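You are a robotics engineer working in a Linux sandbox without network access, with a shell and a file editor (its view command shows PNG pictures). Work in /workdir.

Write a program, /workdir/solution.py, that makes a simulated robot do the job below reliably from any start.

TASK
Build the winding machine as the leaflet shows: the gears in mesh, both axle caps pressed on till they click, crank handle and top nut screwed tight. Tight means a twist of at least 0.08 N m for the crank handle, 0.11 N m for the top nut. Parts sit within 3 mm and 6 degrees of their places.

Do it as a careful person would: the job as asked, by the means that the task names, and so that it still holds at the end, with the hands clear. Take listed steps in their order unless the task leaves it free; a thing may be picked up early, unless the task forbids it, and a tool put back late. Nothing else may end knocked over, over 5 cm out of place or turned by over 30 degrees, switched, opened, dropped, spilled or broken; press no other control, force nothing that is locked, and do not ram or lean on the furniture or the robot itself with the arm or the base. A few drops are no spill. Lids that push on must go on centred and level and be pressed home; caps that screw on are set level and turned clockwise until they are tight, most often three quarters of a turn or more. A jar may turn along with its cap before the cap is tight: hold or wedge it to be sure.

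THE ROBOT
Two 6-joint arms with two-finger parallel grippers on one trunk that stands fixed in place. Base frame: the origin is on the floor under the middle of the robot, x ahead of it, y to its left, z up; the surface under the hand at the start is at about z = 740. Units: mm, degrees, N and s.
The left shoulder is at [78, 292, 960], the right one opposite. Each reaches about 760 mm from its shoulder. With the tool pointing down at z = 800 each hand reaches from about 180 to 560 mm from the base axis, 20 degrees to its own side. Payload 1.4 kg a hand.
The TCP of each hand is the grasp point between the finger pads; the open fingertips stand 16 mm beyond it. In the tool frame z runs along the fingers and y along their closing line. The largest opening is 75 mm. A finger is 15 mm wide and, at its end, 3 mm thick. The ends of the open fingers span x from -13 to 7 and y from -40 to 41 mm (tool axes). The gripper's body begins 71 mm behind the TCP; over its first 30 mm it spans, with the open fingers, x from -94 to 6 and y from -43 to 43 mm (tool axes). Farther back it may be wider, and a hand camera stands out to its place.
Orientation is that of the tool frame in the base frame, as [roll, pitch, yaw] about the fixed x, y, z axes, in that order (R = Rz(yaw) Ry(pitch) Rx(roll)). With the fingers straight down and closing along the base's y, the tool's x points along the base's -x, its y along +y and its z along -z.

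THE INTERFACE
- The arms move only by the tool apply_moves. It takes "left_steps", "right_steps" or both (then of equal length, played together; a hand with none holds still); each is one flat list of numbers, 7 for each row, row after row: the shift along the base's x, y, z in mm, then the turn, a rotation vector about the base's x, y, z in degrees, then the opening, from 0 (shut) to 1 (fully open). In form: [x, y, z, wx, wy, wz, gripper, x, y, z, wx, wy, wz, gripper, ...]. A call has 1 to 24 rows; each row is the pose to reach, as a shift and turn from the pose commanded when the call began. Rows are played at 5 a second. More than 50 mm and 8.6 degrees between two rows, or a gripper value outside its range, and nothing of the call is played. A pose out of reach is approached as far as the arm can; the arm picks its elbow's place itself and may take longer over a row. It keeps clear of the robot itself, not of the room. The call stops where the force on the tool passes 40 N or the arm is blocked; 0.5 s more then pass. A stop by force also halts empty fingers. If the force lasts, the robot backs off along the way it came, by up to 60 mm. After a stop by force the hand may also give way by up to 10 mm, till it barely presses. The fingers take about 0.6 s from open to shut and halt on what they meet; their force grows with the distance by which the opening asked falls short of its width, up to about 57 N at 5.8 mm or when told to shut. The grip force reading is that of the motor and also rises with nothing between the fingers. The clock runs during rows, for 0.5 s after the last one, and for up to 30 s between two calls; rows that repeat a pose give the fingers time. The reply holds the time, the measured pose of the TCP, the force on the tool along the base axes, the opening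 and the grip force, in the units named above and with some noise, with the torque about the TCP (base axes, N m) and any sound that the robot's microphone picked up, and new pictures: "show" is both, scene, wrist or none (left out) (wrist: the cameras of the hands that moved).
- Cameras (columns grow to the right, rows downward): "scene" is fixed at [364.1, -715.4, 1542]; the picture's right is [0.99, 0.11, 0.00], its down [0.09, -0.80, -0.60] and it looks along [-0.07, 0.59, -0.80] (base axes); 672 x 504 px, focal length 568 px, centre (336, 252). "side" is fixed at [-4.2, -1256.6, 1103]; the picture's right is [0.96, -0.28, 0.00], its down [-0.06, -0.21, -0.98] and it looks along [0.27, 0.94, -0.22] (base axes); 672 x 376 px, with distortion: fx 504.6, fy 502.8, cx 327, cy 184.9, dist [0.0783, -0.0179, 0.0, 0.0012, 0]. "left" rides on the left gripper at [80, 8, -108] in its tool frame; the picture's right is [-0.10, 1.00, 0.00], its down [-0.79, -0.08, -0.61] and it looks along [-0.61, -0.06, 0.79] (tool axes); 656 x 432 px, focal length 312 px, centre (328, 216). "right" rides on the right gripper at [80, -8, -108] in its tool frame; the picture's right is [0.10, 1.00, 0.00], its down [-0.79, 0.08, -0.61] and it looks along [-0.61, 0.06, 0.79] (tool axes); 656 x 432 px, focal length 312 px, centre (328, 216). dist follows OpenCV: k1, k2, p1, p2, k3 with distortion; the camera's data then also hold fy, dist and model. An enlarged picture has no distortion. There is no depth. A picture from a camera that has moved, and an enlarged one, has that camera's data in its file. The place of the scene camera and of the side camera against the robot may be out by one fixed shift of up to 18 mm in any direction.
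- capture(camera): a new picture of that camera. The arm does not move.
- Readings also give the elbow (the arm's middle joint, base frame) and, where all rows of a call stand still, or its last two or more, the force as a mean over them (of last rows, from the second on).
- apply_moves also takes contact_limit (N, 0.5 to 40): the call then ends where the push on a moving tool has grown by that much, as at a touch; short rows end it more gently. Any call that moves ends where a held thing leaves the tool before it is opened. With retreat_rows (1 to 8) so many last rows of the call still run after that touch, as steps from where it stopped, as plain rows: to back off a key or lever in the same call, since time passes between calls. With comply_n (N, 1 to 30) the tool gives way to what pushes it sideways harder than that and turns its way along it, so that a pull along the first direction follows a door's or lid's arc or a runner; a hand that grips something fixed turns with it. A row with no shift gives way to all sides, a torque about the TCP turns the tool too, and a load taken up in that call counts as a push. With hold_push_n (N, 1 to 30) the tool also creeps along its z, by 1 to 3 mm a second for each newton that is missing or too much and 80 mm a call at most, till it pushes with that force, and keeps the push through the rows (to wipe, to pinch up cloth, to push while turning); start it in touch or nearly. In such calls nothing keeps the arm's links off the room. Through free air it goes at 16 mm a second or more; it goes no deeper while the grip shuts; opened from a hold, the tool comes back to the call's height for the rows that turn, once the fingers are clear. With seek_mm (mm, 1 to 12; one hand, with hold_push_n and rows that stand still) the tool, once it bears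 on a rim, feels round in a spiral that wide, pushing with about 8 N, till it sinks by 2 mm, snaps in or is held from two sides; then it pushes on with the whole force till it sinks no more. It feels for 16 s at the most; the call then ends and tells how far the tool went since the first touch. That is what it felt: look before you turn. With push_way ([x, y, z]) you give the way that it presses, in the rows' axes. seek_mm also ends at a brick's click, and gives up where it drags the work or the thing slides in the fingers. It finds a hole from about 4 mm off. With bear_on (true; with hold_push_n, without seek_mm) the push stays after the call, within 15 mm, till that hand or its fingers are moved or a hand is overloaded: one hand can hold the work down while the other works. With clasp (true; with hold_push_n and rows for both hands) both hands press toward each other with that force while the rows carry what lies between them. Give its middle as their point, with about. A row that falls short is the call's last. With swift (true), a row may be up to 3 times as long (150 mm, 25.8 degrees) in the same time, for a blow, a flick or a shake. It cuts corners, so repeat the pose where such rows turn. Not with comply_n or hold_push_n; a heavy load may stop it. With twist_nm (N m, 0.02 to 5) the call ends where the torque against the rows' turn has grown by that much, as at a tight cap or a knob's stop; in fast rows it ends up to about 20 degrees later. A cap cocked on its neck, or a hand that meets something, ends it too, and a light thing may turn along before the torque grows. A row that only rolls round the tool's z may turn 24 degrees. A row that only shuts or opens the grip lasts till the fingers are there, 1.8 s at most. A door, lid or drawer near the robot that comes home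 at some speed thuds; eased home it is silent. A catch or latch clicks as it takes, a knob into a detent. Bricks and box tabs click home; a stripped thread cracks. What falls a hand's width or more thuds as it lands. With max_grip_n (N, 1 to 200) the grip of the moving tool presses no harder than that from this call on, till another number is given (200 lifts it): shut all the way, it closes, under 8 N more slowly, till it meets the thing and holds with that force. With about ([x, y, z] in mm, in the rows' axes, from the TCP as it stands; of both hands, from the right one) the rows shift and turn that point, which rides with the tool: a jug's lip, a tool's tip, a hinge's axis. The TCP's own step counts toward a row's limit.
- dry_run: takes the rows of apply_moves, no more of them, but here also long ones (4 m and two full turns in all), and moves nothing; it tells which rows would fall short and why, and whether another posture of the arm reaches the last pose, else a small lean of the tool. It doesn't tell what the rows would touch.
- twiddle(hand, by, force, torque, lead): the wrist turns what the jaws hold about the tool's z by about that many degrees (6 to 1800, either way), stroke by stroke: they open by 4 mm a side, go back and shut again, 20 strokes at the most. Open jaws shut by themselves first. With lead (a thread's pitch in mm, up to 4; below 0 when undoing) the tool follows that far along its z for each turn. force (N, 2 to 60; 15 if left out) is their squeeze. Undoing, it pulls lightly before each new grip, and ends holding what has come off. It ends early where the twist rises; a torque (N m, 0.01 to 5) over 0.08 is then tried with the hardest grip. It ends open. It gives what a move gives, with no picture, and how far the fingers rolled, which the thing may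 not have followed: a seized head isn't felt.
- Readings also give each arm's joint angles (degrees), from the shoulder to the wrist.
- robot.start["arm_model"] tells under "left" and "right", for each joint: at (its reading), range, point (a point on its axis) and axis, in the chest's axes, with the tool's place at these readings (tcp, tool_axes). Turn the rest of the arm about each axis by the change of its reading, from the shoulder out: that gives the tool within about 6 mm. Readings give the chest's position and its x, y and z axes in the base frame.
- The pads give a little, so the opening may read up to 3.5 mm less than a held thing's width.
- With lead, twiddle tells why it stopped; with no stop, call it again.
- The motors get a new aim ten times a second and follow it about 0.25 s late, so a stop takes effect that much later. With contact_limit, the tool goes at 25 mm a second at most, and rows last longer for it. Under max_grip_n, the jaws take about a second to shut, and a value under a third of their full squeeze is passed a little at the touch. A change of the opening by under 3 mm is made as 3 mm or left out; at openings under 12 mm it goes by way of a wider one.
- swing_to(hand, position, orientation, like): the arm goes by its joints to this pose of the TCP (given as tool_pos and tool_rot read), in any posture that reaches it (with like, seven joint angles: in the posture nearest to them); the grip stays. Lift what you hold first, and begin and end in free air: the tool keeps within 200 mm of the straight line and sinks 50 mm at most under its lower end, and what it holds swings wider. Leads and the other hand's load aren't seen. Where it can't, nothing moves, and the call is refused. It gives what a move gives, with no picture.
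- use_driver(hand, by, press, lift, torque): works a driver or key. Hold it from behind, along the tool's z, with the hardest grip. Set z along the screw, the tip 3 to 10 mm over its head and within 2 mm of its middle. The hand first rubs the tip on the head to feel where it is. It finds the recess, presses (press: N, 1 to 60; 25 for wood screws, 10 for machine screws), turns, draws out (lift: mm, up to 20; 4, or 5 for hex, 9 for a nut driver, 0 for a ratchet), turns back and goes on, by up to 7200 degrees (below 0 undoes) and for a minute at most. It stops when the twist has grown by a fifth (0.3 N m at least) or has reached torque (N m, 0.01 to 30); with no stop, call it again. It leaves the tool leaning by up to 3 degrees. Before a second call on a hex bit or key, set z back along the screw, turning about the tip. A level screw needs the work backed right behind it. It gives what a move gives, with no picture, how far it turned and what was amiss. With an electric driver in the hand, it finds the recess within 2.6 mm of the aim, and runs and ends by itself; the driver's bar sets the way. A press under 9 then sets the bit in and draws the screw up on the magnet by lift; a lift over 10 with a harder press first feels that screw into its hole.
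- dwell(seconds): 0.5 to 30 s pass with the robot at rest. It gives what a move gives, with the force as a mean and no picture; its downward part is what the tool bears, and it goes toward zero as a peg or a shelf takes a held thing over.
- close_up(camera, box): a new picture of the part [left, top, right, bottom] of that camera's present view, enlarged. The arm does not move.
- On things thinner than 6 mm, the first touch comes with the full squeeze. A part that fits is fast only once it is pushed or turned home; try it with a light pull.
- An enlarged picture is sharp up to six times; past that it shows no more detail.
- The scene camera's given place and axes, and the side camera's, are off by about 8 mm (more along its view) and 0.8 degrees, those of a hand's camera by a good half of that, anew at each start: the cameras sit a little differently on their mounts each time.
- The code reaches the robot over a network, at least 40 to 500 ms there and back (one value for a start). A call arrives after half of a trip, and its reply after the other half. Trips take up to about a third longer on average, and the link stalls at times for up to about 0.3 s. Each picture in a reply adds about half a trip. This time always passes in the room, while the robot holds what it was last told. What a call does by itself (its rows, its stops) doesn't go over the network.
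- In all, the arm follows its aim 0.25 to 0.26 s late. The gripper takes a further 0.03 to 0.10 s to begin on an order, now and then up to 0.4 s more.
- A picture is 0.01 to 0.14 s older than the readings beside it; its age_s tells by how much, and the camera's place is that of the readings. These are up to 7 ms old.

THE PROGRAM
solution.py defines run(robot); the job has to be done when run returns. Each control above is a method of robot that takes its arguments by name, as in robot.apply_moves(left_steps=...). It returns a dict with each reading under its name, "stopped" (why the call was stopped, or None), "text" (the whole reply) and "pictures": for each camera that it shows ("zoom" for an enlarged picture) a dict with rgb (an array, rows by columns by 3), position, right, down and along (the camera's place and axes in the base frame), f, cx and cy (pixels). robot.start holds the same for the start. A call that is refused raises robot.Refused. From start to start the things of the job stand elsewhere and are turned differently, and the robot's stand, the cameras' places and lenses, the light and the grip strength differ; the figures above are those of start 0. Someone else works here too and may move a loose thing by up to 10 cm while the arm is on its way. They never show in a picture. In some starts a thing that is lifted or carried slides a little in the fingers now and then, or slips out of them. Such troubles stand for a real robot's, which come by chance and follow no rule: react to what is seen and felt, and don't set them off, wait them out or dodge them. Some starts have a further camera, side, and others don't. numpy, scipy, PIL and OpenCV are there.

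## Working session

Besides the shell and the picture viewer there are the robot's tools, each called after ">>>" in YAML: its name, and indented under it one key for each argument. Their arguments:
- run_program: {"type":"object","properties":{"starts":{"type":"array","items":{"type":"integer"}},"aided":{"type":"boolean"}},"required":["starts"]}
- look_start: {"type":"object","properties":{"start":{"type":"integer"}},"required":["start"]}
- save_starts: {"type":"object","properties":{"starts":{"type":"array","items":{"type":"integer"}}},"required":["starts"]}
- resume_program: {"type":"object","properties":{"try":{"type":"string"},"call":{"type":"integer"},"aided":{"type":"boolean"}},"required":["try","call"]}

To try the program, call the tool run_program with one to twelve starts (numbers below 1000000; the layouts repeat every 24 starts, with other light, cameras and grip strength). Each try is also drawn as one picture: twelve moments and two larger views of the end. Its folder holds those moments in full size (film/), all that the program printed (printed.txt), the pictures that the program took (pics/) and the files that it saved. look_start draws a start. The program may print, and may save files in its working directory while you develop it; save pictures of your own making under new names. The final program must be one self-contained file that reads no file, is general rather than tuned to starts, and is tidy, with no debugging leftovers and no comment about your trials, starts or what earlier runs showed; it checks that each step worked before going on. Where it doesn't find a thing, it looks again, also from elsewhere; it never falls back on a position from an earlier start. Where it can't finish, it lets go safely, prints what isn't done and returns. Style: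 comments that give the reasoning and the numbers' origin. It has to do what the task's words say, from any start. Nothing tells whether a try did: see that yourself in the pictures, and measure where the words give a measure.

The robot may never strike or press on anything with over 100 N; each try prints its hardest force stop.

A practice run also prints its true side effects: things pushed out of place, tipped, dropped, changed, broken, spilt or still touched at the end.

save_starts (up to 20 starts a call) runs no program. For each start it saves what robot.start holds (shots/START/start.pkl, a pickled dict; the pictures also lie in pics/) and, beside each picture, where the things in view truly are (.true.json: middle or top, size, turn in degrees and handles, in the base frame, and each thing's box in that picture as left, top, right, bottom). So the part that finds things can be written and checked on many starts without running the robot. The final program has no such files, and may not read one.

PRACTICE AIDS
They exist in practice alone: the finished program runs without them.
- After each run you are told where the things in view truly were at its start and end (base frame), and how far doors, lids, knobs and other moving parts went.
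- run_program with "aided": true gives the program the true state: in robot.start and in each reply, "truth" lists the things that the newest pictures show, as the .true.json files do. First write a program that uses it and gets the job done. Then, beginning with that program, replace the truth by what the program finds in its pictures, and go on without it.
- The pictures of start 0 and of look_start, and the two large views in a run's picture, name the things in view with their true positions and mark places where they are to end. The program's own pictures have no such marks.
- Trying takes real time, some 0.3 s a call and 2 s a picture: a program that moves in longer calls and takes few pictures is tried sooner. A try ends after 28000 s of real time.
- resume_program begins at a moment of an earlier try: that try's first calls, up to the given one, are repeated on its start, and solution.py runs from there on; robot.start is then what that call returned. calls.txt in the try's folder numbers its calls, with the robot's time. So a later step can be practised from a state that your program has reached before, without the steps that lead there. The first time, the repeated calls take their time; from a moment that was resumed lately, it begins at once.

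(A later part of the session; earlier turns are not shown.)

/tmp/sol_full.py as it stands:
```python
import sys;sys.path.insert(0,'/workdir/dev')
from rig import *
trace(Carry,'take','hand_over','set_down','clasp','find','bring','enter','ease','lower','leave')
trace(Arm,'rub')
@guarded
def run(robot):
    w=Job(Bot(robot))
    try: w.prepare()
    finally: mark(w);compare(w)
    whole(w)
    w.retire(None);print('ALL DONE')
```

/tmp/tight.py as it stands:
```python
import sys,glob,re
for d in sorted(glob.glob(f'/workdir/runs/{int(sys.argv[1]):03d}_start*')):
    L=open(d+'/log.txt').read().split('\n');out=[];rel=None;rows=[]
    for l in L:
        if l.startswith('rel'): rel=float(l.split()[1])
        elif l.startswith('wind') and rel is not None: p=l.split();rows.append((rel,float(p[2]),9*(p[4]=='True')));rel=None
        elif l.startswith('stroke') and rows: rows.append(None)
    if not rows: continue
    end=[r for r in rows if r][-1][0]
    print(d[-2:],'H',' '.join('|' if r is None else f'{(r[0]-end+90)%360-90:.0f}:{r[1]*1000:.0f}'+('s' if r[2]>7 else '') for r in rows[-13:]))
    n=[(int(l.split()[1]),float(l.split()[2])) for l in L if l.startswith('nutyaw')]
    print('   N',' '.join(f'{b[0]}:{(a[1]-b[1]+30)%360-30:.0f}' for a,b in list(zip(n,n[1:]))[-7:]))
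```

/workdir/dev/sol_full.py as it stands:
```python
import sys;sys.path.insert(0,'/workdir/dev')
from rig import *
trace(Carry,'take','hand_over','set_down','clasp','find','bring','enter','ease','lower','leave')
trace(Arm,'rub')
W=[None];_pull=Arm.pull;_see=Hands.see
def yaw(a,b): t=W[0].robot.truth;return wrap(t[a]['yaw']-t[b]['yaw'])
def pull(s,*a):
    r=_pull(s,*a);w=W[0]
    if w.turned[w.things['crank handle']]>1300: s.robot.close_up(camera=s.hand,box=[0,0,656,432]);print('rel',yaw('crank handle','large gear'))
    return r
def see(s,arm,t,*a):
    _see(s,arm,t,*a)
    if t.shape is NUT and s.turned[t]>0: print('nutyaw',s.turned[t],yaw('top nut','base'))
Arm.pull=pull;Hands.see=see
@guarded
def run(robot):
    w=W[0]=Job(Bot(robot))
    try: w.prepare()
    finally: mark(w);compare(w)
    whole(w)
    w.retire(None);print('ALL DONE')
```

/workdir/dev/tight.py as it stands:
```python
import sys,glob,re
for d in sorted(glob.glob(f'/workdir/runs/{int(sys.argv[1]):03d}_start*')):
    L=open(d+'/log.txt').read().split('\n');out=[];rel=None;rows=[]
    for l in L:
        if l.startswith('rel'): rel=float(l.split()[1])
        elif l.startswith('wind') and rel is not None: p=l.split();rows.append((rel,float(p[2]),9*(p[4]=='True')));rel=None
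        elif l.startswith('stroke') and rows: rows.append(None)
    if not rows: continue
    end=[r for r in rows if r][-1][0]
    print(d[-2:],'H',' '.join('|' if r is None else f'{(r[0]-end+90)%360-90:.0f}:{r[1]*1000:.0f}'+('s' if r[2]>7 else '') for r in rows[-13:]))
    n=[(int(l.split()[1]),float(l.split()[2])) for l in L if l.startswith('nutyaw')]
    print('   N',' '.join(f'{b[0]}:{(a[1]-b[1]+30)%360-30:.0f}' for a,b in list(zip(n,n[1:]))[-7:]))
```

>>> run_program:
  starts: [132,118,137,122,126,130,138,116,117,119,131,124]

```text
start 132: the program ran to its end; ended at 1959 s after 1124 calls; force stops 0; side effects: none; picture: runs/058_start132/film.png
truly, at the start (base frame, mm): machine base middle [501.0, 66.0, 816.0], turned -160.0 degrees; large gear middle [601.0, -175.0, 757.0], turned -17.0 degrees; idler gear middle [465.0, -211.0, 757.0], turned 10.0 degrees; spindle gear middle [415.0, -363.0, 778.0], turned -28.0 degrees; yarn plate middle [557.0, 297.0, 754.0], turned -108.0 degrees; winding core middle [541.0, 474.0, 774.0], turned -15.0 degrees; yarn guide middle [578.0, 395.0, 801.0], turned -18.0 degrees; axle cap middle [398.0, -175.0, 753.0], turned -49.0 degrees; axle cap middle [360.0, -272.0, 747.0], turned 146.0 degrees; crank handle middle [690.0, -320.0, 749.0], turned 25.0 degrees; top nut middle [442.0, 273.0, 754.0], turned -175.0 degrees; gear board middle [522.0, -236.0, 749.0], turned -88.0 degrees; machine parts board middle [503.0, 356.0, 751.0], turned -108.0 degrees
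truly, at the end (base frame, mm): machine base middle [486.0, 82.0, 816.0], turned -160.0 degrees; large gear middle [416.0, 57.0, 775.0], turned 18.0 degrees; idler gear middle [490.0, 83.0, 775.0], turned -78.0 degrees; spindle gear middle [530.0, 98.0, 798.0], turned 110.0 degrees; yarn plate middle [530.0, 98.0, 812.0], turned -68.0 degrees; winding core middle [530.0, 98.0, 850.0], turned 22.0 degrees; yarn guide middle [599.0, 123.0, 801.0], turned -160.0 degrees; axle cap middle [490.0, 84.0, 794.0], turned -59.0 degrees; axle cap middle [416.0, 57.0, 794.0], turned 149.0 degrees; crank handle middle [452.0, 68.0, 796.0], turned -10.0 degrees; top nut middle [530.0, 98.0, 890.0], turned -147.0 degrees; machine parts board middle [503.0, 356.0, 751.0], turned -108.0 degrees; gear board middle [522.0, -236.0, 749.0], turned -88.0 degrees
At the idler gear: the idler gear is not where it was.
The winding machine is built.

start 118: the program ran to its end; ended at 2094 s after 1209 calls; force stops 0; side effects: none; picture: runs/058_start118/film.png
truly, at the start (base frame, mm): machine base middle [493.0, 38.0, 816.0], turned -148.0 degrees; large gear middle [521.0, -226.0, 757.0], turned 132.0 degrees; idler gear middle [377.0, -243.0, 757.0], turned 106.0 degrees; spindle gear middle [370.0, -370.0, 778.0], turned 155.0 degrees; yarn plate middle [490.0, 350.0, 754.0], turned -3.0 degrees; winding core middle [398.0, 221.0, 776.0], turned -62.0 degrees; yarn guide middle [562.0, 401.0, 801.0], turned 5.0 degrees; axle cap middle [389.0, -313.0, 753.0], turned -11.0 degrees; axle cap middle [649.0, -368.0, 753.0], turned -39.0 degrees; crank handle middle [685.0, -261.0, 749.0], turned 38.0 degrees; top nut middle [368.0, 380.0, 754.0], turned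 31.0 degrees; machine parts board middle [508.0, 335.0, 751.0], turned -85.0 degrees; gear board middle [515.0, -293.0, 749.0], turned -84.0 degrees
truly, at the end (base frame, mm): machine base middle [478.0, 45.0, 816.0], turned -148.0 degrees; large gear middle [415.0, 5.0, 775.0], turned 51.0 degrees; idler gear middle [482.0, 46.0, 775.0], turned -24.0 degrees; spindle gear middle [517.0, 69.0, 798.0], turned 6.0 degrees; yarn plate middle [517.0, 69.0, 812.0], turned 8.0 degrees; winding core middle [517.0, 69.0, 850.0], turned 8.0 degrees; yarn guide middle [580.0, 108.0, 801.0], turned -148.0 degrees; axle cap middle [415.0, 5.0, 794.0], turned -20.0 degrees; axle cap middle [481.0, 47.0, 794.0], turned -9.0 degrees; crank handle middle [439.0, 35.0, 796.0], turned -72.0 degrees; top nut middle [517.0, 69.0, 890.0], turned 42.0 degrees; machine parts board middle [508.0, 335.0, 751.0], turned -85.0 degrees; gear board middle [515.0, -293.0, 749.0], turned -84.0 degrees
truly, parts that move: light switch rocker turns from -7 (shut) to 7 (open) degrees: 7 at the start, 7 to 7 on the way, 7 at the end
At the spindle gear: the spindle gear is not where it was.
At the yarn guide: the yarn guide is not where it was.
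At the yarn guide: the yarn guide is not where it was.
The winding machine is built.

start 137: the program ran to its end; ended at 2185 s after 1204 calls; force stops 0; side effects: none; picture: runs/058_start137/film.png
truly, at the start (base frame, mm): machine base middle [324.0, -83.0, 816.0], turned -178.0 degrees; large gear middle [432.0, -276.0, 757.0], turned -172.0 degrees; idler gear middle [219.0, -287.0, 756.0], turned 175.0 degrees; spindle gear middle [468.0, -455.0, 780.0], turned -44.0 degrees; yarn plate middle [250.0, 192.0, 754.0], turned -81.0 degrees; winding core middle [417.0, 286.0, 776.0], turned -94.0 degrees; yarn guide middle [424.0, 341.0, 801.0], turned 5.0 degrees; axle cap middle [207.0, -421.0, 747.0], turned 43.0 degrees; axle cap middle [365.0, -364.0, 753.0], turned 32.0 degrees; crank handle middle [185.0, -388.0, 749.0], turned 36.0 degrees; top nut middle [471.0, 336.0, 754.0], turned -85.0 degrees; machine parts board middle [369.0, 276.0, 751.0], turned -85.0 degrees; gear board middle [369.0, -371.0, 749.0], turned -89.0 degrees; machine leaflet middle [649.0, -112.0, 873.0], turned -90.0 degrees
truly, at the end (base frame, mm): machine base middle [323.0, -88.0, 816.0], turned -176.0 degrees; large gear middle [248.0, -93.0, 775.0], turned -124.0 degrees; idler gear middle [326.0, -88.0, 775.0], turned 144.0 degrees; spindle gear middle [369.0, -85.0, 798.0], turned -165.0 degrees; yarn plate middle [369.0, -85.0, 812.0], turned 17.0 degrees; winding core middle [369.0, -85.0, 850.0], turned 17.0 degrees; yarn guide middle [442.0, -81.0, 801.0], turned -176.0 degrees; axle cap middle [248.0, -93.0, 794.0], turned 116.0 degrees; axle cap middle [326.0, -88.0, 794.0], turned 155.0 degrees; crank handle middle [226.0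, -125.0, 796.0], turned 142.0 degrees; top nut middle [369.0, -85.0, 890.0], turned -82.0 degrees; gear board middle [369.0, -371.0, 749.0], turned -89.0 degrees; machine parts board middle [369.0, 276.0, 751.0], turned -85.0 degrees
truly, parts that move: light switch rocker turns from -7 (shut) to 7 (open) degrees: 7 at the start, 7 to 7 on the way, 7 at the end
At the crank handle: the crank handle is not to be seen.
The winding machine is built.

start 122: the program ran to its end; ended at 1678 s after 1019 calls; force stops 0; side effects: none; picture: runs/058_start122/film.png
truly, at the start (base frame, mm): machine base middle [497.0, -49.0, 816.0], turned -70.0 degrees; large gear middle [616.0, -447.0, 757.0], turned 8.0 degrees; idler gear middle [345.0, -453.0, 756.0], turned -36.0 degrees; spindle gear middle [496.0, -259.0, 780.0], turned -12.0 degrees; yarn plate middle [517.0, 214.0, 754.0], turned 28.0 degrees; winding core middle [321.0, 201.0, 774.0], turned 137.0 degrees; yarn guide middle [510.0, 368.0, 801.0], turned 9.0 degrees; axle cap middle [377.0, -366.0, 753.0], turned 149.0 degrees; axle cap middle [361.0, -261.0, 753.0], turned 67.0 degrees; crank handle middle [602.0, -317.0, 755.0], turned 171.0 degrees; top nut middle [600.0, 365.0, 752.0], turned -90.0 degrees; gear board middle [478.0, -345.0, 749.0], turned -93.0 degrees; machine parts board middle [460.0, 300.0, 751.0], turned -81.0 degrees
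truly, at the end (base frame, mm): machine base middle [477.0, -53.0, 816.0], turned -79.0 degrees; large gear middle [492.0, -126.0, 775.0], turned 41.0 degrees; idler gear middle [477.0, -49.0, 775.0], turned -114.0 degrees; spindle gear middle [468.0, -7.0, 798.0], turned 47.0 degrees; yarn plate middle [468.0, -7.0, 812.0], turned -41.0 degrees; winding core middle [468.0, -7.0, 850.0], turned 139.0 degrees; yarn guide middle [455.0, 65.0, 801.0], turned -79.0 degrees; axle cap middle [492.0, -126.0, 794.0], turned 133.0 degrees; axle cap middle [477.0, -49.0, 794.0], turned 8.0 degrees; crank handle middle [521.0, -101.0, 796.0], turned -87.0 degrees; top nut middle [469.0, -7.0, 890.0], turned -149.0 degrees; gear board middle [478.0, -345.0, 749.0], turned -93.0 degrees; machine parts board middle [460.0, 300.0, 751.0], turned -81.0 degrees
The winding machine is built.

start 126: the program ran to its end; ended at 2342 s after 1331 calls; force stops 0; side effects: none; picture: runs/058_start126/film.png
truly, at the start (base frame, mm): machine base middle [440.0, -132.0, 816.0], turned 62.0 degrees; large gear middle [523.0, -387.0, 757.0], turned -89.0 degrees; idler gear middle [312.0, -357.0, 756.0], turned 165.0 degrees; spindle gear middle [344.0, -459.0, 780.0], turned 138.0 degrees; yarn plate middle [564.0, 129.0, 754.0], turned -115.0 degrees; winding core middle [511.0, 301.0, 774.0], turned -177.0 degrees; yarn guide middle [526.0, 235.0, 801.0], turned 0.0 degrees; axle cap middle [566.0, -559.0, 747.0], turned -73.0 degrees; axle cap middle [426.0, -552.0, 747.0], turned 175.0 degrees; crank handle middle [429.0, -385.0, 755.0], turned 148.0 degrees; top nut middle [418.0, 194.0, 754.0], turned -54.0 degrees; gear board middle [459.0, -424.0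, 749.0], turned -89.0 degrees; machine parts board middle [466.0, 175.0, 751.0], turned -90.0 degrees; machine leaflet middle [742.0, -122.0, 873.0], turned -91.0 degrees
truly, at the end (base frame, mm): machine base middle [436.0, -133.0, 816.0], turned 61.0 degrees; large gear middle [472.0, -67.0, 775.0], turned 51.0 degrees; idler gear middle [434.0, -136.0, 775.0], turned 47.0 degrees; spindle gear middle [414.0, -173.0, 798.0], turned -82.0 degrees; yarn plate middle [414.0, -173.0, 812.0], turned -80.0 degrees; winding core middle [414.0, -173.0, 850.0], turned 100.0 degrees; yarn guide middle [378.0, -238.0, 801.0], turned 61.0 degrees; axle cap middle [472.0, -67.0, 794.0], turned 126.0 degrees; axle cap middle [434.0, -136.0, 794.0], turned -103.0 degrees; crank handle middle [496.0, -38.0, 796.0], turned 78.0 degrees; top nut middle [414.0, -173.0, 890.0], turned -62.0 degrees; gear board middle [459.0, -424.0, 749.0], turned -89.0 degrees; machine parts board middle [466.0, 175.0, 751.0], turned -90.0 degrees
truly, parts that move: light switch rocker turns from -7 (shut) to 7 (open) degrees: 7 at the start, 7 to 7 on the way, 7 at the end
At the crank handle: the crank handle does not go on.
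At the crank handle: the crank handle does not go on.
The winding machine is built.

start 130: the program ran to its end; ended at 2150 s after 1184 calls; force stops 0; side effects: none; picture: runs/058_start130/film.png
truly, at the start (base frame, mm): machine base middle [523.0, -115.0, 816.0], turned -178.0 degrees; large gear middle [577.0, -271.0, 757.0], turned 91.0 degrees; idler gear middle [423.0, -453.0, 756.0], turned -78.0 degrees; spindle gear middle [455.0, -293.0, 780.0], turned -153.0 degrees; yarn plate middle [717.0, 207.0, 754.0], turned -165.0 degrees; winding core middle [533.0, 343.0, 776.0], turned -126.0 degrees; yarn guide middle [644.0, 294.0, 801.0], turned -2.0 degrees; axle cap middle [432.0, -351.0, 753.0], turned 162.0 degrees; axle cap middle [496.0, -504.0, 750.0], turned 28.0 degrees; crank handle middle [678.0, -468.0, 755.0], turned -70.0 degrees; top nut middle [488.0, 120.0, 752.0], turned -1.0 degrees; gear board middle [566.0, -385.0, 749.0], turned -90.0 degrees; machine parts board middle [582.0, 235.0, 751.0], turned -92.0 degrees
truly, at the end (base frame, mm): machine base middle [518.0, -112.0, 816.0], turned -179.0 degrees; large gear middle [444.0, -113.0, 775.0], turned 18.0 degrees; idler gear middle [522.0, -112.0, 775.0], turned 173.0 degrees; spindle gear middle [565.0, -111.0, 798.0], turned -120.0 degrees; yarn plate middle [565.0, -111.0, 812.0], turned -118.0 degrees; winding core middle [565.0, -111.0, 850.0], turned -118.0 degrees; yarn guide middle [638.0, -111.0, 801.0], turned 0.0 degrees; axle cap middle [522.0, -112.0, 794.0], turned 22.0 degrees; axle cap middle [444.0, -113.0, 794.0], turned 93.0 degrees; crank handle middle [480.0, -101.0, 796.0], turned -165.0 degrees; top nut middle [564.0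, -112.0, 890.0], turned -17.0 degrees; gear board middle [566.0, -385.0, 749.0], turned -90.0 degrees; machine parts board middle [582.0, 235.0, 751.0], turned -92.0 degrees
truly, parts that move: light switch rocker turns from -7 (shut) to 7 (open) degrees: 7 at the start, 7 to 7 on the way, 7 at the end
At the top nut: the right arm was stopped in row 6 (right hand): the held thing left the tool.
The winding machine is built.

start 138: the program ran to its end; ended at 2103 s after 1060 calls; force stops 0; side effects: none; picture: runs/058_start138/film.png
truly, at the start (base frame, mm): machine base middle [368.0, 36.0, 816.0], turned -105.0 degrees; large gear middle [514.0, -283.0, 757.0], turned -96.0 degrees; idler gear middle [402.0, -251.0, 757.0], turned -87.0 degrees; spindle gear middle [274.0, -383.0, 780.0], turned 74.0 degrees; yarn plate middle [500.0, 322.0, 754.0], turned -85.0 degrees; winding core middle [408.0, 302.0, 776.0], turned -168.0 degrees; yarn guide middle [456.0, 417.0, 801.0], turned 8.0 degrees; axle cap middle [288.0, -246.0, 753.0], turned -7.0 degrees; axle cap middle [576.0, -381.0, 747.0], turned 116.0 degrees; crank handle middle [251.0, -223.0, 752.0], turned 131.0 degrees; top nut middle [393.0, 414.0, 754.0], turned -27.0 degrees; gear board middle [407.0, -290.0, 749.0], turned -90.0 degrees; machine parts board middle [405.0, 349.0, 751.0], turned -82.0 degrees
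truly, at the end (base frame, mm): machine base middle [366.0, 37.0, 816.0], turned -104.0 degrees; large gear middle [348.0, -35.0, 775.0], turned -146.0 degrees; idler gear middle [367.0, 41.0, 775.0], turned -157.0 degrees; spindle gear middle [377.0, 82.0, 798.0], turned -133.0 degrees; yarn plate middle [377.0, 82.0, 812.0], turned -41.0 degrees; winding core middle [377.0, 82.0, 850.0], turned -131.0 degrees; yarn guide middle [394.0, 154.0, 801.0], turned -103.0 degrees; axle cap middle [348.0, -36.0, 794.0], turned 0.0 degrees; axle cap middle [367.0, 41.0, 794.0], turned 172.0 degrees; crank handle middle [317.0, -57.0, 796.0], turned -155.0 degrees; top nut middle [377.0, 82.0, 890.0], turned -40.0 degrees; machine parts board middle [405.0, 349.0, 751.0], turned -82.0 degrees; gear board middle [407.0, -290.0, 749.0], turned -90.0 degrees
At the yarn plate: the left arm was stopped in row 7 (left hand): the held thing left the tool.
The winding machine is built.

start 116: the program ran to its end; ended at 2136 s after 1159 calls; force stops 0; side effects: none; picture: runs/058_start116/film.png
truly, at the start (base frame, mm): machine base middle [454.0, -144.0, 816.0], turned -113.0 degrees; large gear middle [535.0, -387.0, 757.0], turned -176.0 degrees; idler gear middle [306.0, -435.0, 755.0], turned -31.0 degrees; spindle gear middle [400.0, -540.0, 780.0], turned -174.0 degrees; yarn plate middle [569.0, 170.0, 753.0], turned 81.0 degrees; winding core middle [554.0, 273.0, 776.0], turned 0.0 degrees; yarn guide middle [495.0, 267.0, 801.0], turned -8.0 degrees; axle cap middle [385.0, -482.0, 753.0], turned 153.0 degrees; axle cap middle [543.0, -543.0, 753.0], turned 152.0 degrees; crank handle middle [422.0, -362.0, 755.0], turned -63.0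 degrees; top nut middle [377.0, 237.0, 754.0], turned 17.0 degrees; gear board middle [461.0, -438.0, 749.0], turned -87.0 degrees; machine parts board middle [427.0, 216.0, 751.0], turned -98.0 degrees
truly, at the end (base frame, mm): machine base middle [450.0, -140.0, 816.0], turned -113.0 degrees; large gear middle [422.0, -209.0, 775.0], turned 112.0 degrees; idler gear middle [452.0, -137.0, 775.0], turned 111.0 degrees; spindle gear middle [468.0, -97.0, 798.0], turned -61.0 degrees; yarn plate middle [468.0, -97.0, 812.0], turned 121.0 degrees; winding core middle [468.0, -97.0, 850.0], turned 121.0 degrees; yarn guide middle [496.0, -30.0, 801.0], turned -112.0 degrees; axle cap middle [451.0, -137.0, 794.0], turned 161.0 degrees; axle cap middle [421.0, -209.0, 794.0], turned -169.0 degrees; crank handle middle [407.0, -174.0, 796.0], turned -73.0 degrees; top nut middle [468.0, -98.0, 890.0], turned -18.0 degrees; gear board middle [461.0, -438.0, 749.0], turned -87.0 degrees; machine parts board middle [427.0, 216.0, 751.0], turned -98.0 degrees
At the winding core: the winding core is not where it was.
At the winding core: the winding core is not where it was.
At the winding core: the winding core is not where it was.
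At the winding core: the winding core is not where it was.
The winding machine is built.

start 117: the program ran to its end; ended at 1948 s after 998 calls; force stops 0; side effects: none; picture: runs/058_start117/film.png
truly, at the start (base frame, mm): machine base middle [416.0, 3.0, 816.0], turned 63.0 degrees; large gear middle [459.0, -277.0, 757.0], turned -96.0 degrees; idler gear middle [278.0, -218.0, 757.0], turned -65.0 degrees; spindle gear middle [266.0, -334.0, 780.0], turned 130.0 degrees; yarn plate middle [475.0, 251.0, 754.0], turned 68.0 degrees; winding core middle [322.0, 200.0, 774.0], turned -13.0 degrees; yarn guide middle [473.0, 363.0, 801.0], turned -9.0 degrees; axle cap middle [422.0, -359.0, 753.0], turned 164.0 degrees; axle cap middle [568.0, -344.0, 747.0], turned 103.0 degrees; crank handle middle [361.0, -218.0, 755.0], turned 41.0 degrees; top nut middle [559.0, 327.0, 751.0], turned -155.0 degrees; machine parts board middle [404.0, 314.0, 751.0], turned -99.0 degrees; gear board middle [390.0, -304.0, 749.0], turned -96.0 degrees; machine leaflet middle [682.0, 34.0, 873.0], turned -90.0 degrees
truly, at the end (base frame, mm): machine base middle [409.0, 19.0, 816.0], turned 64.0 degrees; large gear middle [442.0, 86.0, 775.0], turned -41.0 degrees; idler gear middle [407.0, 16.0, 775.0], turned -163.0 degrees; spindle gear middle [389.0, -23.0, 798.0], turned 146.0 degrees; yarn plate middle [389.0, -23.0, 812.0], turned 58.0 degrees; winding core middle [389.0, -23.0, 850.0], turned -32.0 degrees; yarn guide middle [357.0, -89.0, 801.0], turned -117.0 degrees; axle cap middle [442.0, 87.0, 793.0], turned -176.0 degrees; axle cap middle [408.0, 16.0, 794.0], turned 126.0 degrees; crank handle middle [471.0, 61.0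, 796.0], turned 138.0 degrees; top nut middle [389.0, -22.0, 890.0], turned 179.0 degrees; gear board middle [390.0, -304.0, 749.0], turned -96.0 degrees; machine parts board middle [404.0, 314.0, 751.0], turned -99.0 degrees
truly, parts that move: light switch rocker turns from -7 (shut) to 7 (open) degrees: 7 at the start, 7 to 7 on the way, 7 at the end
The winding machine is built.

start 119: the program ran to its end; ended at 1936 s after 1061 calls; force stops 0; side effects: none; picture: runs/058_start119/film.png
truly, at the start (base frame, mm): machine base middle [379.0, -42.0, 816.0], turned -10.0 degrees; large gear middle [406.0, -240.0, 757.0], turned 86.0 degrees; idler gear middle [295.0, -430.0, 757.0], turned 174.0 degrees; spindle gear middle [261.0, -242.0, 780.0], turned 60.0 degrees; yarn plate middle [435.0, 188.0, 754.0], turned 81.0 degrees; winding core middle [518.0, 313.0, 776.0], turned 20.0 degrees; yarn guide middle [448.0, 301.0, 801.0], turned -6.0 degrees; axle cap middle [370.0, -368.0, 753.0], turned -169.0 degrees; axle cap middle [552.0, -325.0, 747.0], turned -152.0 degrees; crank handle middle [249.0, -336.0, 755.0], turned -129.0 degrees; top nut middle [358.0, 290.0, 754.0], turned 31.0 degrees; gear board middle [360.0, -320.0, 749.0], turned -87.0 degrees; machine parts board middle [381.0, 247.0, 751.0], turned -96.0 degrees; machine leaflet middle [667.0, -56.0, 873.0], turned -93.0 degrees
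truly, at the end (base frame, mm): machine base middle [384.0, -57.0, 816.0], turned -18.0 degrees; large gear middle [455.0, -80.0, 775.0], turned 165.0 degrees; idler gear middle [381.0, -56.0, 775.0], turned 74.0 degrees; spindle gear middle [340.0, -43.0, 798.0], turned 118.0 degrees; yarn plate middle [340.0, -43.0, 812.0], turned 120.0 degrees; winding core middle [340.0, -43.0, 850.0], turned 30.0 degrees; yarn guide middle [270.0, -20.0, 801.0], turned 161.0 degrees; axle cap middle [455.0, -81.0, 794.0], turned -171.0 degrees; axle cap middle [381.0, -56.0, 794.0], turned -101.0 degrees; crank handle middle [418.0, -71.0, 796.0], turned 42.0 degrees; top nut middle [340.0, -43.0, 890.0], turned 3.0 degrees; gear board middle [360.0, -320.0, 749.0], turned -87.0 degrees; machine parts board middle [382.0, 250.0, 751.0], turned -96.0 degrees
truly, parts that move: light switch rocker turns from -7 (shut) to 7 (open) degrees: 7 at the start, 7 to 7 on the way, 7 at the end
The winding machine is built.

start 131: the program ran to its end; ended at 1957 s after 1095 calls; force stops 0; side effects: none; picture: runs/058_start131/film.png
truly, at the start (base frame, mm): machine base middle [377.0, -55.0, 816.0], turned -161.0 degrees; large gear middle [488.0, -333.0, 757.0], turned -89.0 degrees; idler gear middle [363.0, -347.0, 757.0], turned -139.0 degrees; spindle gear middle [339.0, -462.0, 780.0], turned -27.0 degrees; yarn plate middle [406.0, 158.0, 754.0], turned 130.0 degrees; winding core middle [297.0, 255.0, 776.0], turned 97.0 degrees; yarn guide middle [467.0, 280.0, 801.0], turned -19.0 degrees; axle cap middle [259.0, -359.0, 747.0], turned 17.0 degrees; axle cap middle [552.0, -422.0, 753.0], turned -130.0 degrees; crank handle middle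 [284.0, -322.0, 755.0], turned -95.0 degrees; top nut middle [385.0, 289.0, 754.0], turned 152.0 degrees; gear board middle [424.0, -370.0, 749.0], turned -89.0 degrees; machine parts board middle [390.0, 242.0, 751.0], turned -109.0 degrees; machine leaflet middle [699.0, -49.0, 873.0], turned -90.0 degrees
truly, at the end (base frame, mm): machine base middle [331.0, -31.0, 816.0], turned -159.0 degrees; large gear middle [261.0, -58.0, 775.0], turned -132.0 degrees; idler gear middle [334.0, -30.0, 775.0], turned -165.0 degrees; spindle gear middle [374.0, -15.0, 798.0], turned 168.0 degrees; yarn plate middle [374.0, -15.0, 812.0], turned -100.0 degrees; winding core middle [374.0, -15.0, 850.0], turned -100.0 degrees; yarn guide middle [443.0, 12.0, 801.0], turned -159.0 degrees; axle cap middle [334.0, -30.0, 794.0], turned -162.0 degrees; axle cap middle [261.0, -59.0, 794.0], turned -84.0 degrees; crank handle middle [235.0, -87.0, 796.0], turned -90.0 degrees; top nut middle [374.0, -15.0, 890.0], turned 142.0 degrees; gear board middle [424.0, -370.0, 749.0], turned -89.0 degrees; machine parts board middle [390.0, 242.0, 751.0], turned -109.0 degrees
At the winding core: the left arm is far off its aim.
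The winding machine is built.

start 124: the program ran to its end; ended at 2144 s after 1086 calls; force stops 0; side effects: none; picture: runs/058_start124/film.png
truly, at the start (base frame, mm): machine base middle [430.0, -60.0, 816.0], turned 10.0 degrees; large gear middle [518.0, -289.0, 757.0], turned 89.0 degrees; idler gear middle [306.0, -352.0, 754.0], turned 164.0 degrees; spindle gear middle [630.0, -257.0, 777.0], turned -86.0 degrees; yarn plate middle [321.0, 386.0, 754.0], turned 76.0 degrees; winding core middle [535.0, 286.0, 776.0], turned -112.0 degrees; yarn guide middle [502.0, 378.0, 801.0], turned 9.0 degrees; axle cap middle [605.0, -387.0, 753.0], turned 118.0 degrees; axle cap middle [366.0, -413.0, 753.0], turned -14.0 degrees; crank handle middle [363.0, -300.0, 755.0], turned -109.0 degrees; top nut middle [314.0, 225.0, 751.0], turned 22.0 degrees; machine parts board middle [453.0, 309.0, 751.0], turned -81.0 degrees; gear board middle [466.0, -335.0, 749.0], turned -90.0 degrees; machine leaflet middle [727.0, 5.0, 873.0], turned -88.0 degrees
truly, at the end (base frame, mm): machine base middle [428.0, -57.0, 816.0], turned 11.0 degrees; large gear middle [501.0, -42.0, 775.0], turned -162.0 degrees; idler gear middle [424.0, -57.0, 775.0], turned 5.0 degrees; spindle gear middle [382.0, -66.0, 798.0], turned 130.0 degrees; yarn plate middle [382.0, -66.0, 812.0], turned 132.0 degrees; winding core middle [382.0, -66.0, 850.0], turned 42.0 degrees; yarn guide middle [310.0, -81.0, 801.0], turned 11.0 degrees; axle cap middle [501.0, -42.0, 794.0], turned 124.0 degrees; axle cap middle [424.0, -58.0, 794.0], turned 7.0 degrees; crank handle middle [465.0, -54.0, 796.0], turned -40.0 degrees; top nut middle [383.0, -66.0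, 890.0], turned 122.0 degrees; gear board middle [466.0, -335.0, 749.0], turned -90.0 degrees; machine parts board middle [453.0, 309.0, 751.0], turned -81.0 degrees
truly, parts that move: light switch rocker turns from -7 (shut) to 7 (open) degrees: 7 at the start, 7 to 7 on the way, 7 at the end
At the spindle gear: the spindle gear is not where it was.
The winding machine is built.
```

```bash
cd /workdir; ls runs/058_start131/film
```

```text
00_0s.png
01_61s.png
02_121s.png
03_203s.png
04_317s.png
05_490s.png
06_672s.png
07_876s.png
08_1082s.png
09_1331s.png
10_1638s.png
11_1957s.png
```

View /workdir/runs/058_start131/film.png

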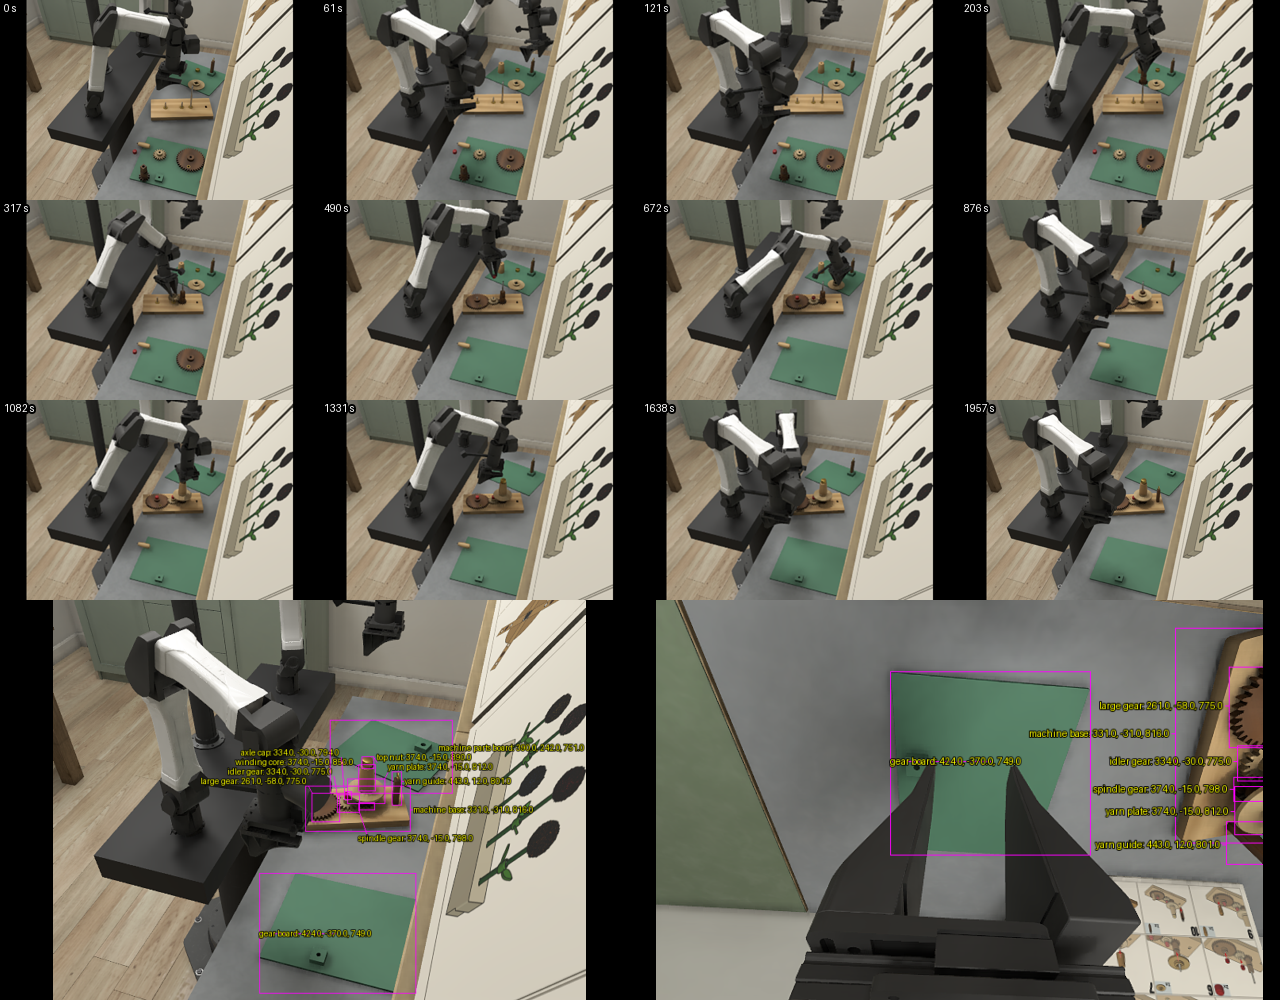

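```bash
cd /workdir; cp dev/sol_full.py solution.py
```

```text
(no output)
```

>>> run_program:
  starts: [116,126,137]
  aided: true

```text
start 116: the program ran to its end; ended at 1147 s after 609 calls; force stops 0; side effects: none; picture: runs/059_start116/film.png
truly, at the start (base frame, mm): machine base middle [454.0, -144.0, 816.0], turned -113.0 degrees; large gear middle [535.0, -387.0, 757.0], turned -176.0 degrees; idler gear middle [306.0, -435.0, 755.0], turned -31.0 degrees; spindle gear middle [400.0, -540.0, 780.0], turned -174.0 degrees; yarn plate middle [569.0, 170.0, 753.0], turned 81.0 degrees; winding core middle [554.0, 273.0, 776.0], turned 0.0 degrees; yarn guide middle [495.0, 267.0, 801.0], turned -8.0 degrees; axle cap middle [385.0, -482.0, 753.0], turned 153.0 degrees; axle cap middle [543.0, -543.0, 753.0], turned 152.0 degrees; crank handle middle [422.0, -362.0, 755.0], turned -63.0 degrees; top nut middle [377.0, 237.0, 754.0], turned 17.0 degrees; gear board middle [461.0, -438.0, 749.0], turned -87.0 degrees; machine parts board middle [427.0, 216.0, 751.0], turned -98.0 degrees
truly, at the end (base frame, mm): machine base middle [454.0, -144.0, 816.0], turned -113.0 degrees; large gear middle [425.0, -213.0, 775.0], turned -156.0 degrees; idler gear middle [456.0, -141.0, 775.0], turned -94.0 degrees; spindle gear middle [472.0, -102.0, 798.0], turned -153.0 degrees; yarn plate middle [472.0, -102.0, 812.0], turned 27.0 degrees; winding core middle [554.0, 273.0, 776.0], turned 0.0 degrees; yarn guide middle [495.0, 267.0, 801.0], turned -8.0 degrees; axle cap middle [456.0, -141.0, 794.0], turned 151.0 degrees; axle cap middle [425.0, -213.0, 794.0], turned -161.0 degrees; crank handle middle [422.0,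 -362.0, 755.0], turned -63.0 degrees; top nut middle [377.0, 237.0, 754.0], turned 17.0 degrees; machine parts board middle [427.0, 216.0, 751.0], turned -98.0 degrees; gear board middle [461.0, -438.0, 749.0], turned -87.0 degrees
EXC Trouble('the winding core could not be fitted') ['run:89', 'run:20', 'whole:70', 'build:140']

start 126: the program ran to its end; ended at 2061 s after 1182 calls; force stops 0; side effects: none; picture: runs/059_start126/film.png
truly, at the start (base frame, mm): machine base middle [440.0, -132.0, 816.0], turned 62.0 degrees; large gear middle [523.0, -387.0, 757.0], turned -89.0 degrees; idler gear middle [312.0, -357.0, 756.0], turned 165.0 degrees; spindle gear middle [344.0, -459.0, 780.0], turned 138.0 degrees; yarn plate middle [564.0, 129.0, 754.0], turned -115.0 degrees; winding core middle [511.0, 301.0, 774.0], turned -177.0 degrees; yarn guide middle [526.0, 235.0, 801.0], turned 0.0 degrees; axle cap middle [566.0, -559.0, 747.0], turned -73.0 degrees; axle cap middle [426.0, -552.0, 747.0], turned 175.0 degrees; crank handle middle [429.0, -385.0, 755.0], turned 148.0 degrees; top nut middle [418.0, 194.0, 754.0], turned -54.0 degrees; gear board middle [459.0, -424.0, 749.0], turned -89.0 degrees; machine parts board middle [466.0, 175.0, 751.0], turned -90.0 degrees; machine leaflet middle [742.0, -122.0, 873.0], turned -91.0 degrees
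truly, at the end (base frame, mm): machine base middle [432.0, -130.0, 816.0], turned 63.0 degrees; large gear middle [466.0, -63.0, 775.0], turned 51.0 degrees; idler gear middle [430.0, -133.0, 775.0], turned 78.0 degrees; spindle gear middle [411.0, -171.0, 798.0], turned -87.0 degrees; yarn plate middle [411.0, -171.0, 812.0], turned -85.0 degrees; winding core middle [411.0, -171.0, 850.0], turned 95.0 degrees; yarn guide middle [378.0, -237.0, 801.0], turned 64.0 degrees; axle cap middle [466.0, -63.0, 794.0], turned 145.0 degrees; axle cap middle [431.0, -133.0, 794.0], turned -101.0 degrees; crank handle middle [490.0, -33.0, 796.0], turned -78.0 degrees; top nut middle [412.0, -171.0, 890.0], turned -60.0 degrees; gear board middle [459.0, -424.0, 749.0], turned -89.0 degrees; machine parts board middle [466.0, 175.0, 751.0], turned -90.0 degrees
truly, parts that move: light switch rocker turns from -7 (shut) to 7 (open) degrees: 7 at the start, 7 to 7 on the way, 7 at the end

start 137: the program ran to its end; ended at 2208 s after 1221 calls; force stops 0; side effects: none; picture: runs/059_start137/film.png
truly, at the start (base frame, mm): machine base middle [324.0, -83.0, 816.0], turned -178.0 degrees; large gear middle [432.0, -276.0, 757.0], turned -172.0 degrees; idler gear middle [219.0, -287.0, 756.0], turned 175.0 degrees; spindle gear middle [468.0, -455.0, 780.0], turned -44.0 degrees; yarn plate middle [250.0, 192.0, 754.0], turned -81.0 degrees; winding core middle [417.0, 286.0, 776.0], turned -94.0 degrees; yarn guide middle [424.0, 341.0, 801.0], turned 5.0 degrees; axle cap middle [207.0, -421.0, 747.0], turned 43.0 degrees; axle cap middle [365.0, -364.0, 753.0], turned 32.0 degrees; crank handle middle [185.0, -388.0, 749.0],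 turned 36.0 degrees; top nut middle [471.0, 336.0, 754.0], turned -85.0 degrees; machine parts board middle [369.0, 276.0, 751.0], turned -85.0 degrees; gear board middle [369.0, -371.0, 749.0], turned -89.0 degrees; machine leaflet middle [649.0, -112.0, 873.0], turned -90.0 degrees
truly, at the end (base frame, mm): machine base middle [324.0, -77.0, 816.0], turned -174.0 degrees; large gear middle [249.0, -84.0, 775.0], turned -122.0 degrees; idler gear middle [327.0, -77.0, 775.0], turned 143.0 degrees; spindle gear middle [370.0, -73.0, 798.0], turned -158.0 degrees; yarn plate middle [370.0, -73.0, 812.0], turned 24.0 degrees; winding core middle [370.0, -73.0, 850.0], turned 24.0 degrees; yarn guide middle [443.0, -66.0, 801.0], turned -174.0 degrees; axle cap middle [249.0, -84.0, 794.0], turned 104.0 degrees; axle cap middle [327.0, -77.0, 794.0], turned 148.0 degrees; crank handle middle [229.0, -117.0, 796.0], turned -112.0 degrees; top nut middle [369.0, -73.0, 890.0], turned -94.0 degrees; gear board middle [369.0, -371.0, 749.0], turned -89.0 degrees; machine parts board middle [369.0, 276.0, 751.0], turned -85.0 degrees
truly, parts that move: light switch rocker turns from -7 (shut) to 7 (open) degrees: 7 at the start, 7 to 7 on the way, 7 at the end
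```

```bash
cd /workdir; cp dev/final_058.py solution.py; grep -H "^TROUBLE" runs/059_start*/log.txt | cut -c6-200; python3 /tmp/tight.py 59
```

```text
059_start116/log.txt:TROUBLE 415 the winding core is not where it was ['build:129', 'obtain:234', 'take:110', 'see:89', '__init__:20']
059_start116/log.txt:TROUBLE 438 the winding core is not where it was ['build:129', 'obtain:234', 'take:110', 'see:89', '__init__:20']
059_start116/log.txt:TROUBLE 458 the winding core is not where it was ['build:129', 'obtain:234', 'take:110', 'see:89', '__init__:20']
059_start116/log.txt:TROUBLE 480 the winding core is not where it was ['build:129', 'obtain:234', 'take:110', 'see:89', '__init__:20']
059_start116/log.txt:TROUBLE 501 the winding core is not where it was ['build:129', 'obtain:234', 'take:110', 'see:89', '__init__:20']
059_start116/log.txt:TROUBLE 523 the winding core is not where it was ['build:129', 'obtain:234', 'take:110', 'see:89', '__init__:20']
059_start116/log.txt:TROUBLE 543 the winding core is not where it was ['build:129', 'obtain:234', 'take:110', 'see:89', '__init__:20']
059_start116/log.txt:TROUBLE 565 the winding core is not where it was ['build:129', 'obtain:234', 'take:110', 'see:89', '__init__:20']
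059_start116/log.txt:TROUBLE 604 the winding core is not where it was ['build:129', 'obtain:234', 'take:110', 'see:89', '__init__:20']
059_start116/log.txt:TROUBLE 609 the left arm fell 28 mm short ['recover:64', 'free_hands:61', 'lift:136', 'rise:201', 'line:195', 'follow:166']
059_start116/log.txt:TROUBLE 609 the winding core could not be fitted ['build:140']
059_start126/log.txt:TROUBLE 846 the crank handle does not go on ['build:129', 'put_handle:241', 'start_thread:211', 'ease:258']
059_start137/log.txt:TROUBLE 493 the left arm is far off its aim ['build:129', 'put_core:117', 'enter:227', 'trim:235']
26 H 0:55 | 0:40 0:90 0:93 0:91 0:102 | 0:26 0:64 0:75 0:84 0:77s
   N 1760:159 1920:159 2080:159 2240:51 2400:0 2560:0 2720:0
37 H 4:41 4:62 2:52 0:75 0:94 | 0:27 0:49 0:66 0:70 0:87 0:81 0:81
   N 1760:159 1920:159 2080:158 2240:55 2400:0 2560:0 2720:0
```

```bash
cd /workdir; cmp solution.py dev/final_058.py && echo same; ls; ls src; wc -l src/*.py final.py; ls runs | tail -20
```

```text
same
build.py
cal13.pkl
dev
final.py
kin0.py
l.sh
lint.py
m.py
mm.py
pics
runs
shots
solution.py
src
start0
summ.py
t.py
tr.sh
v
__pycache__
a_math.py
b_shape.py
c_world.py
d_arm.py
e_parts.py
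f_plan.py
g_sight.py
h_hands.py
i_find.py
j_carry.py
k_job.py
l_run.py
   186 src/a_math.py
   289 src/b_shape.py
   103 src/c_world.py
   301 src/d_arm.py
    72 src/e_parts.py
   251 src/f_plan.py
   114 src/g_sight.py
   309 src/h_hands.py
   346 src/i_find.py
   267 src/j_carry.py
   343 src/k_job.py
   168 src/l_run.py
  2737 final.py
  5486 total
056_start113
056_start114
056_start22
056_start98
057_start108
058_start116
058_start117
058_start118
058_start119
058_start122
058_start124
058_start126
058_start130
058_start131
058_start132
058_start137
058_start138
059_start116
059_start126
059_start137
```

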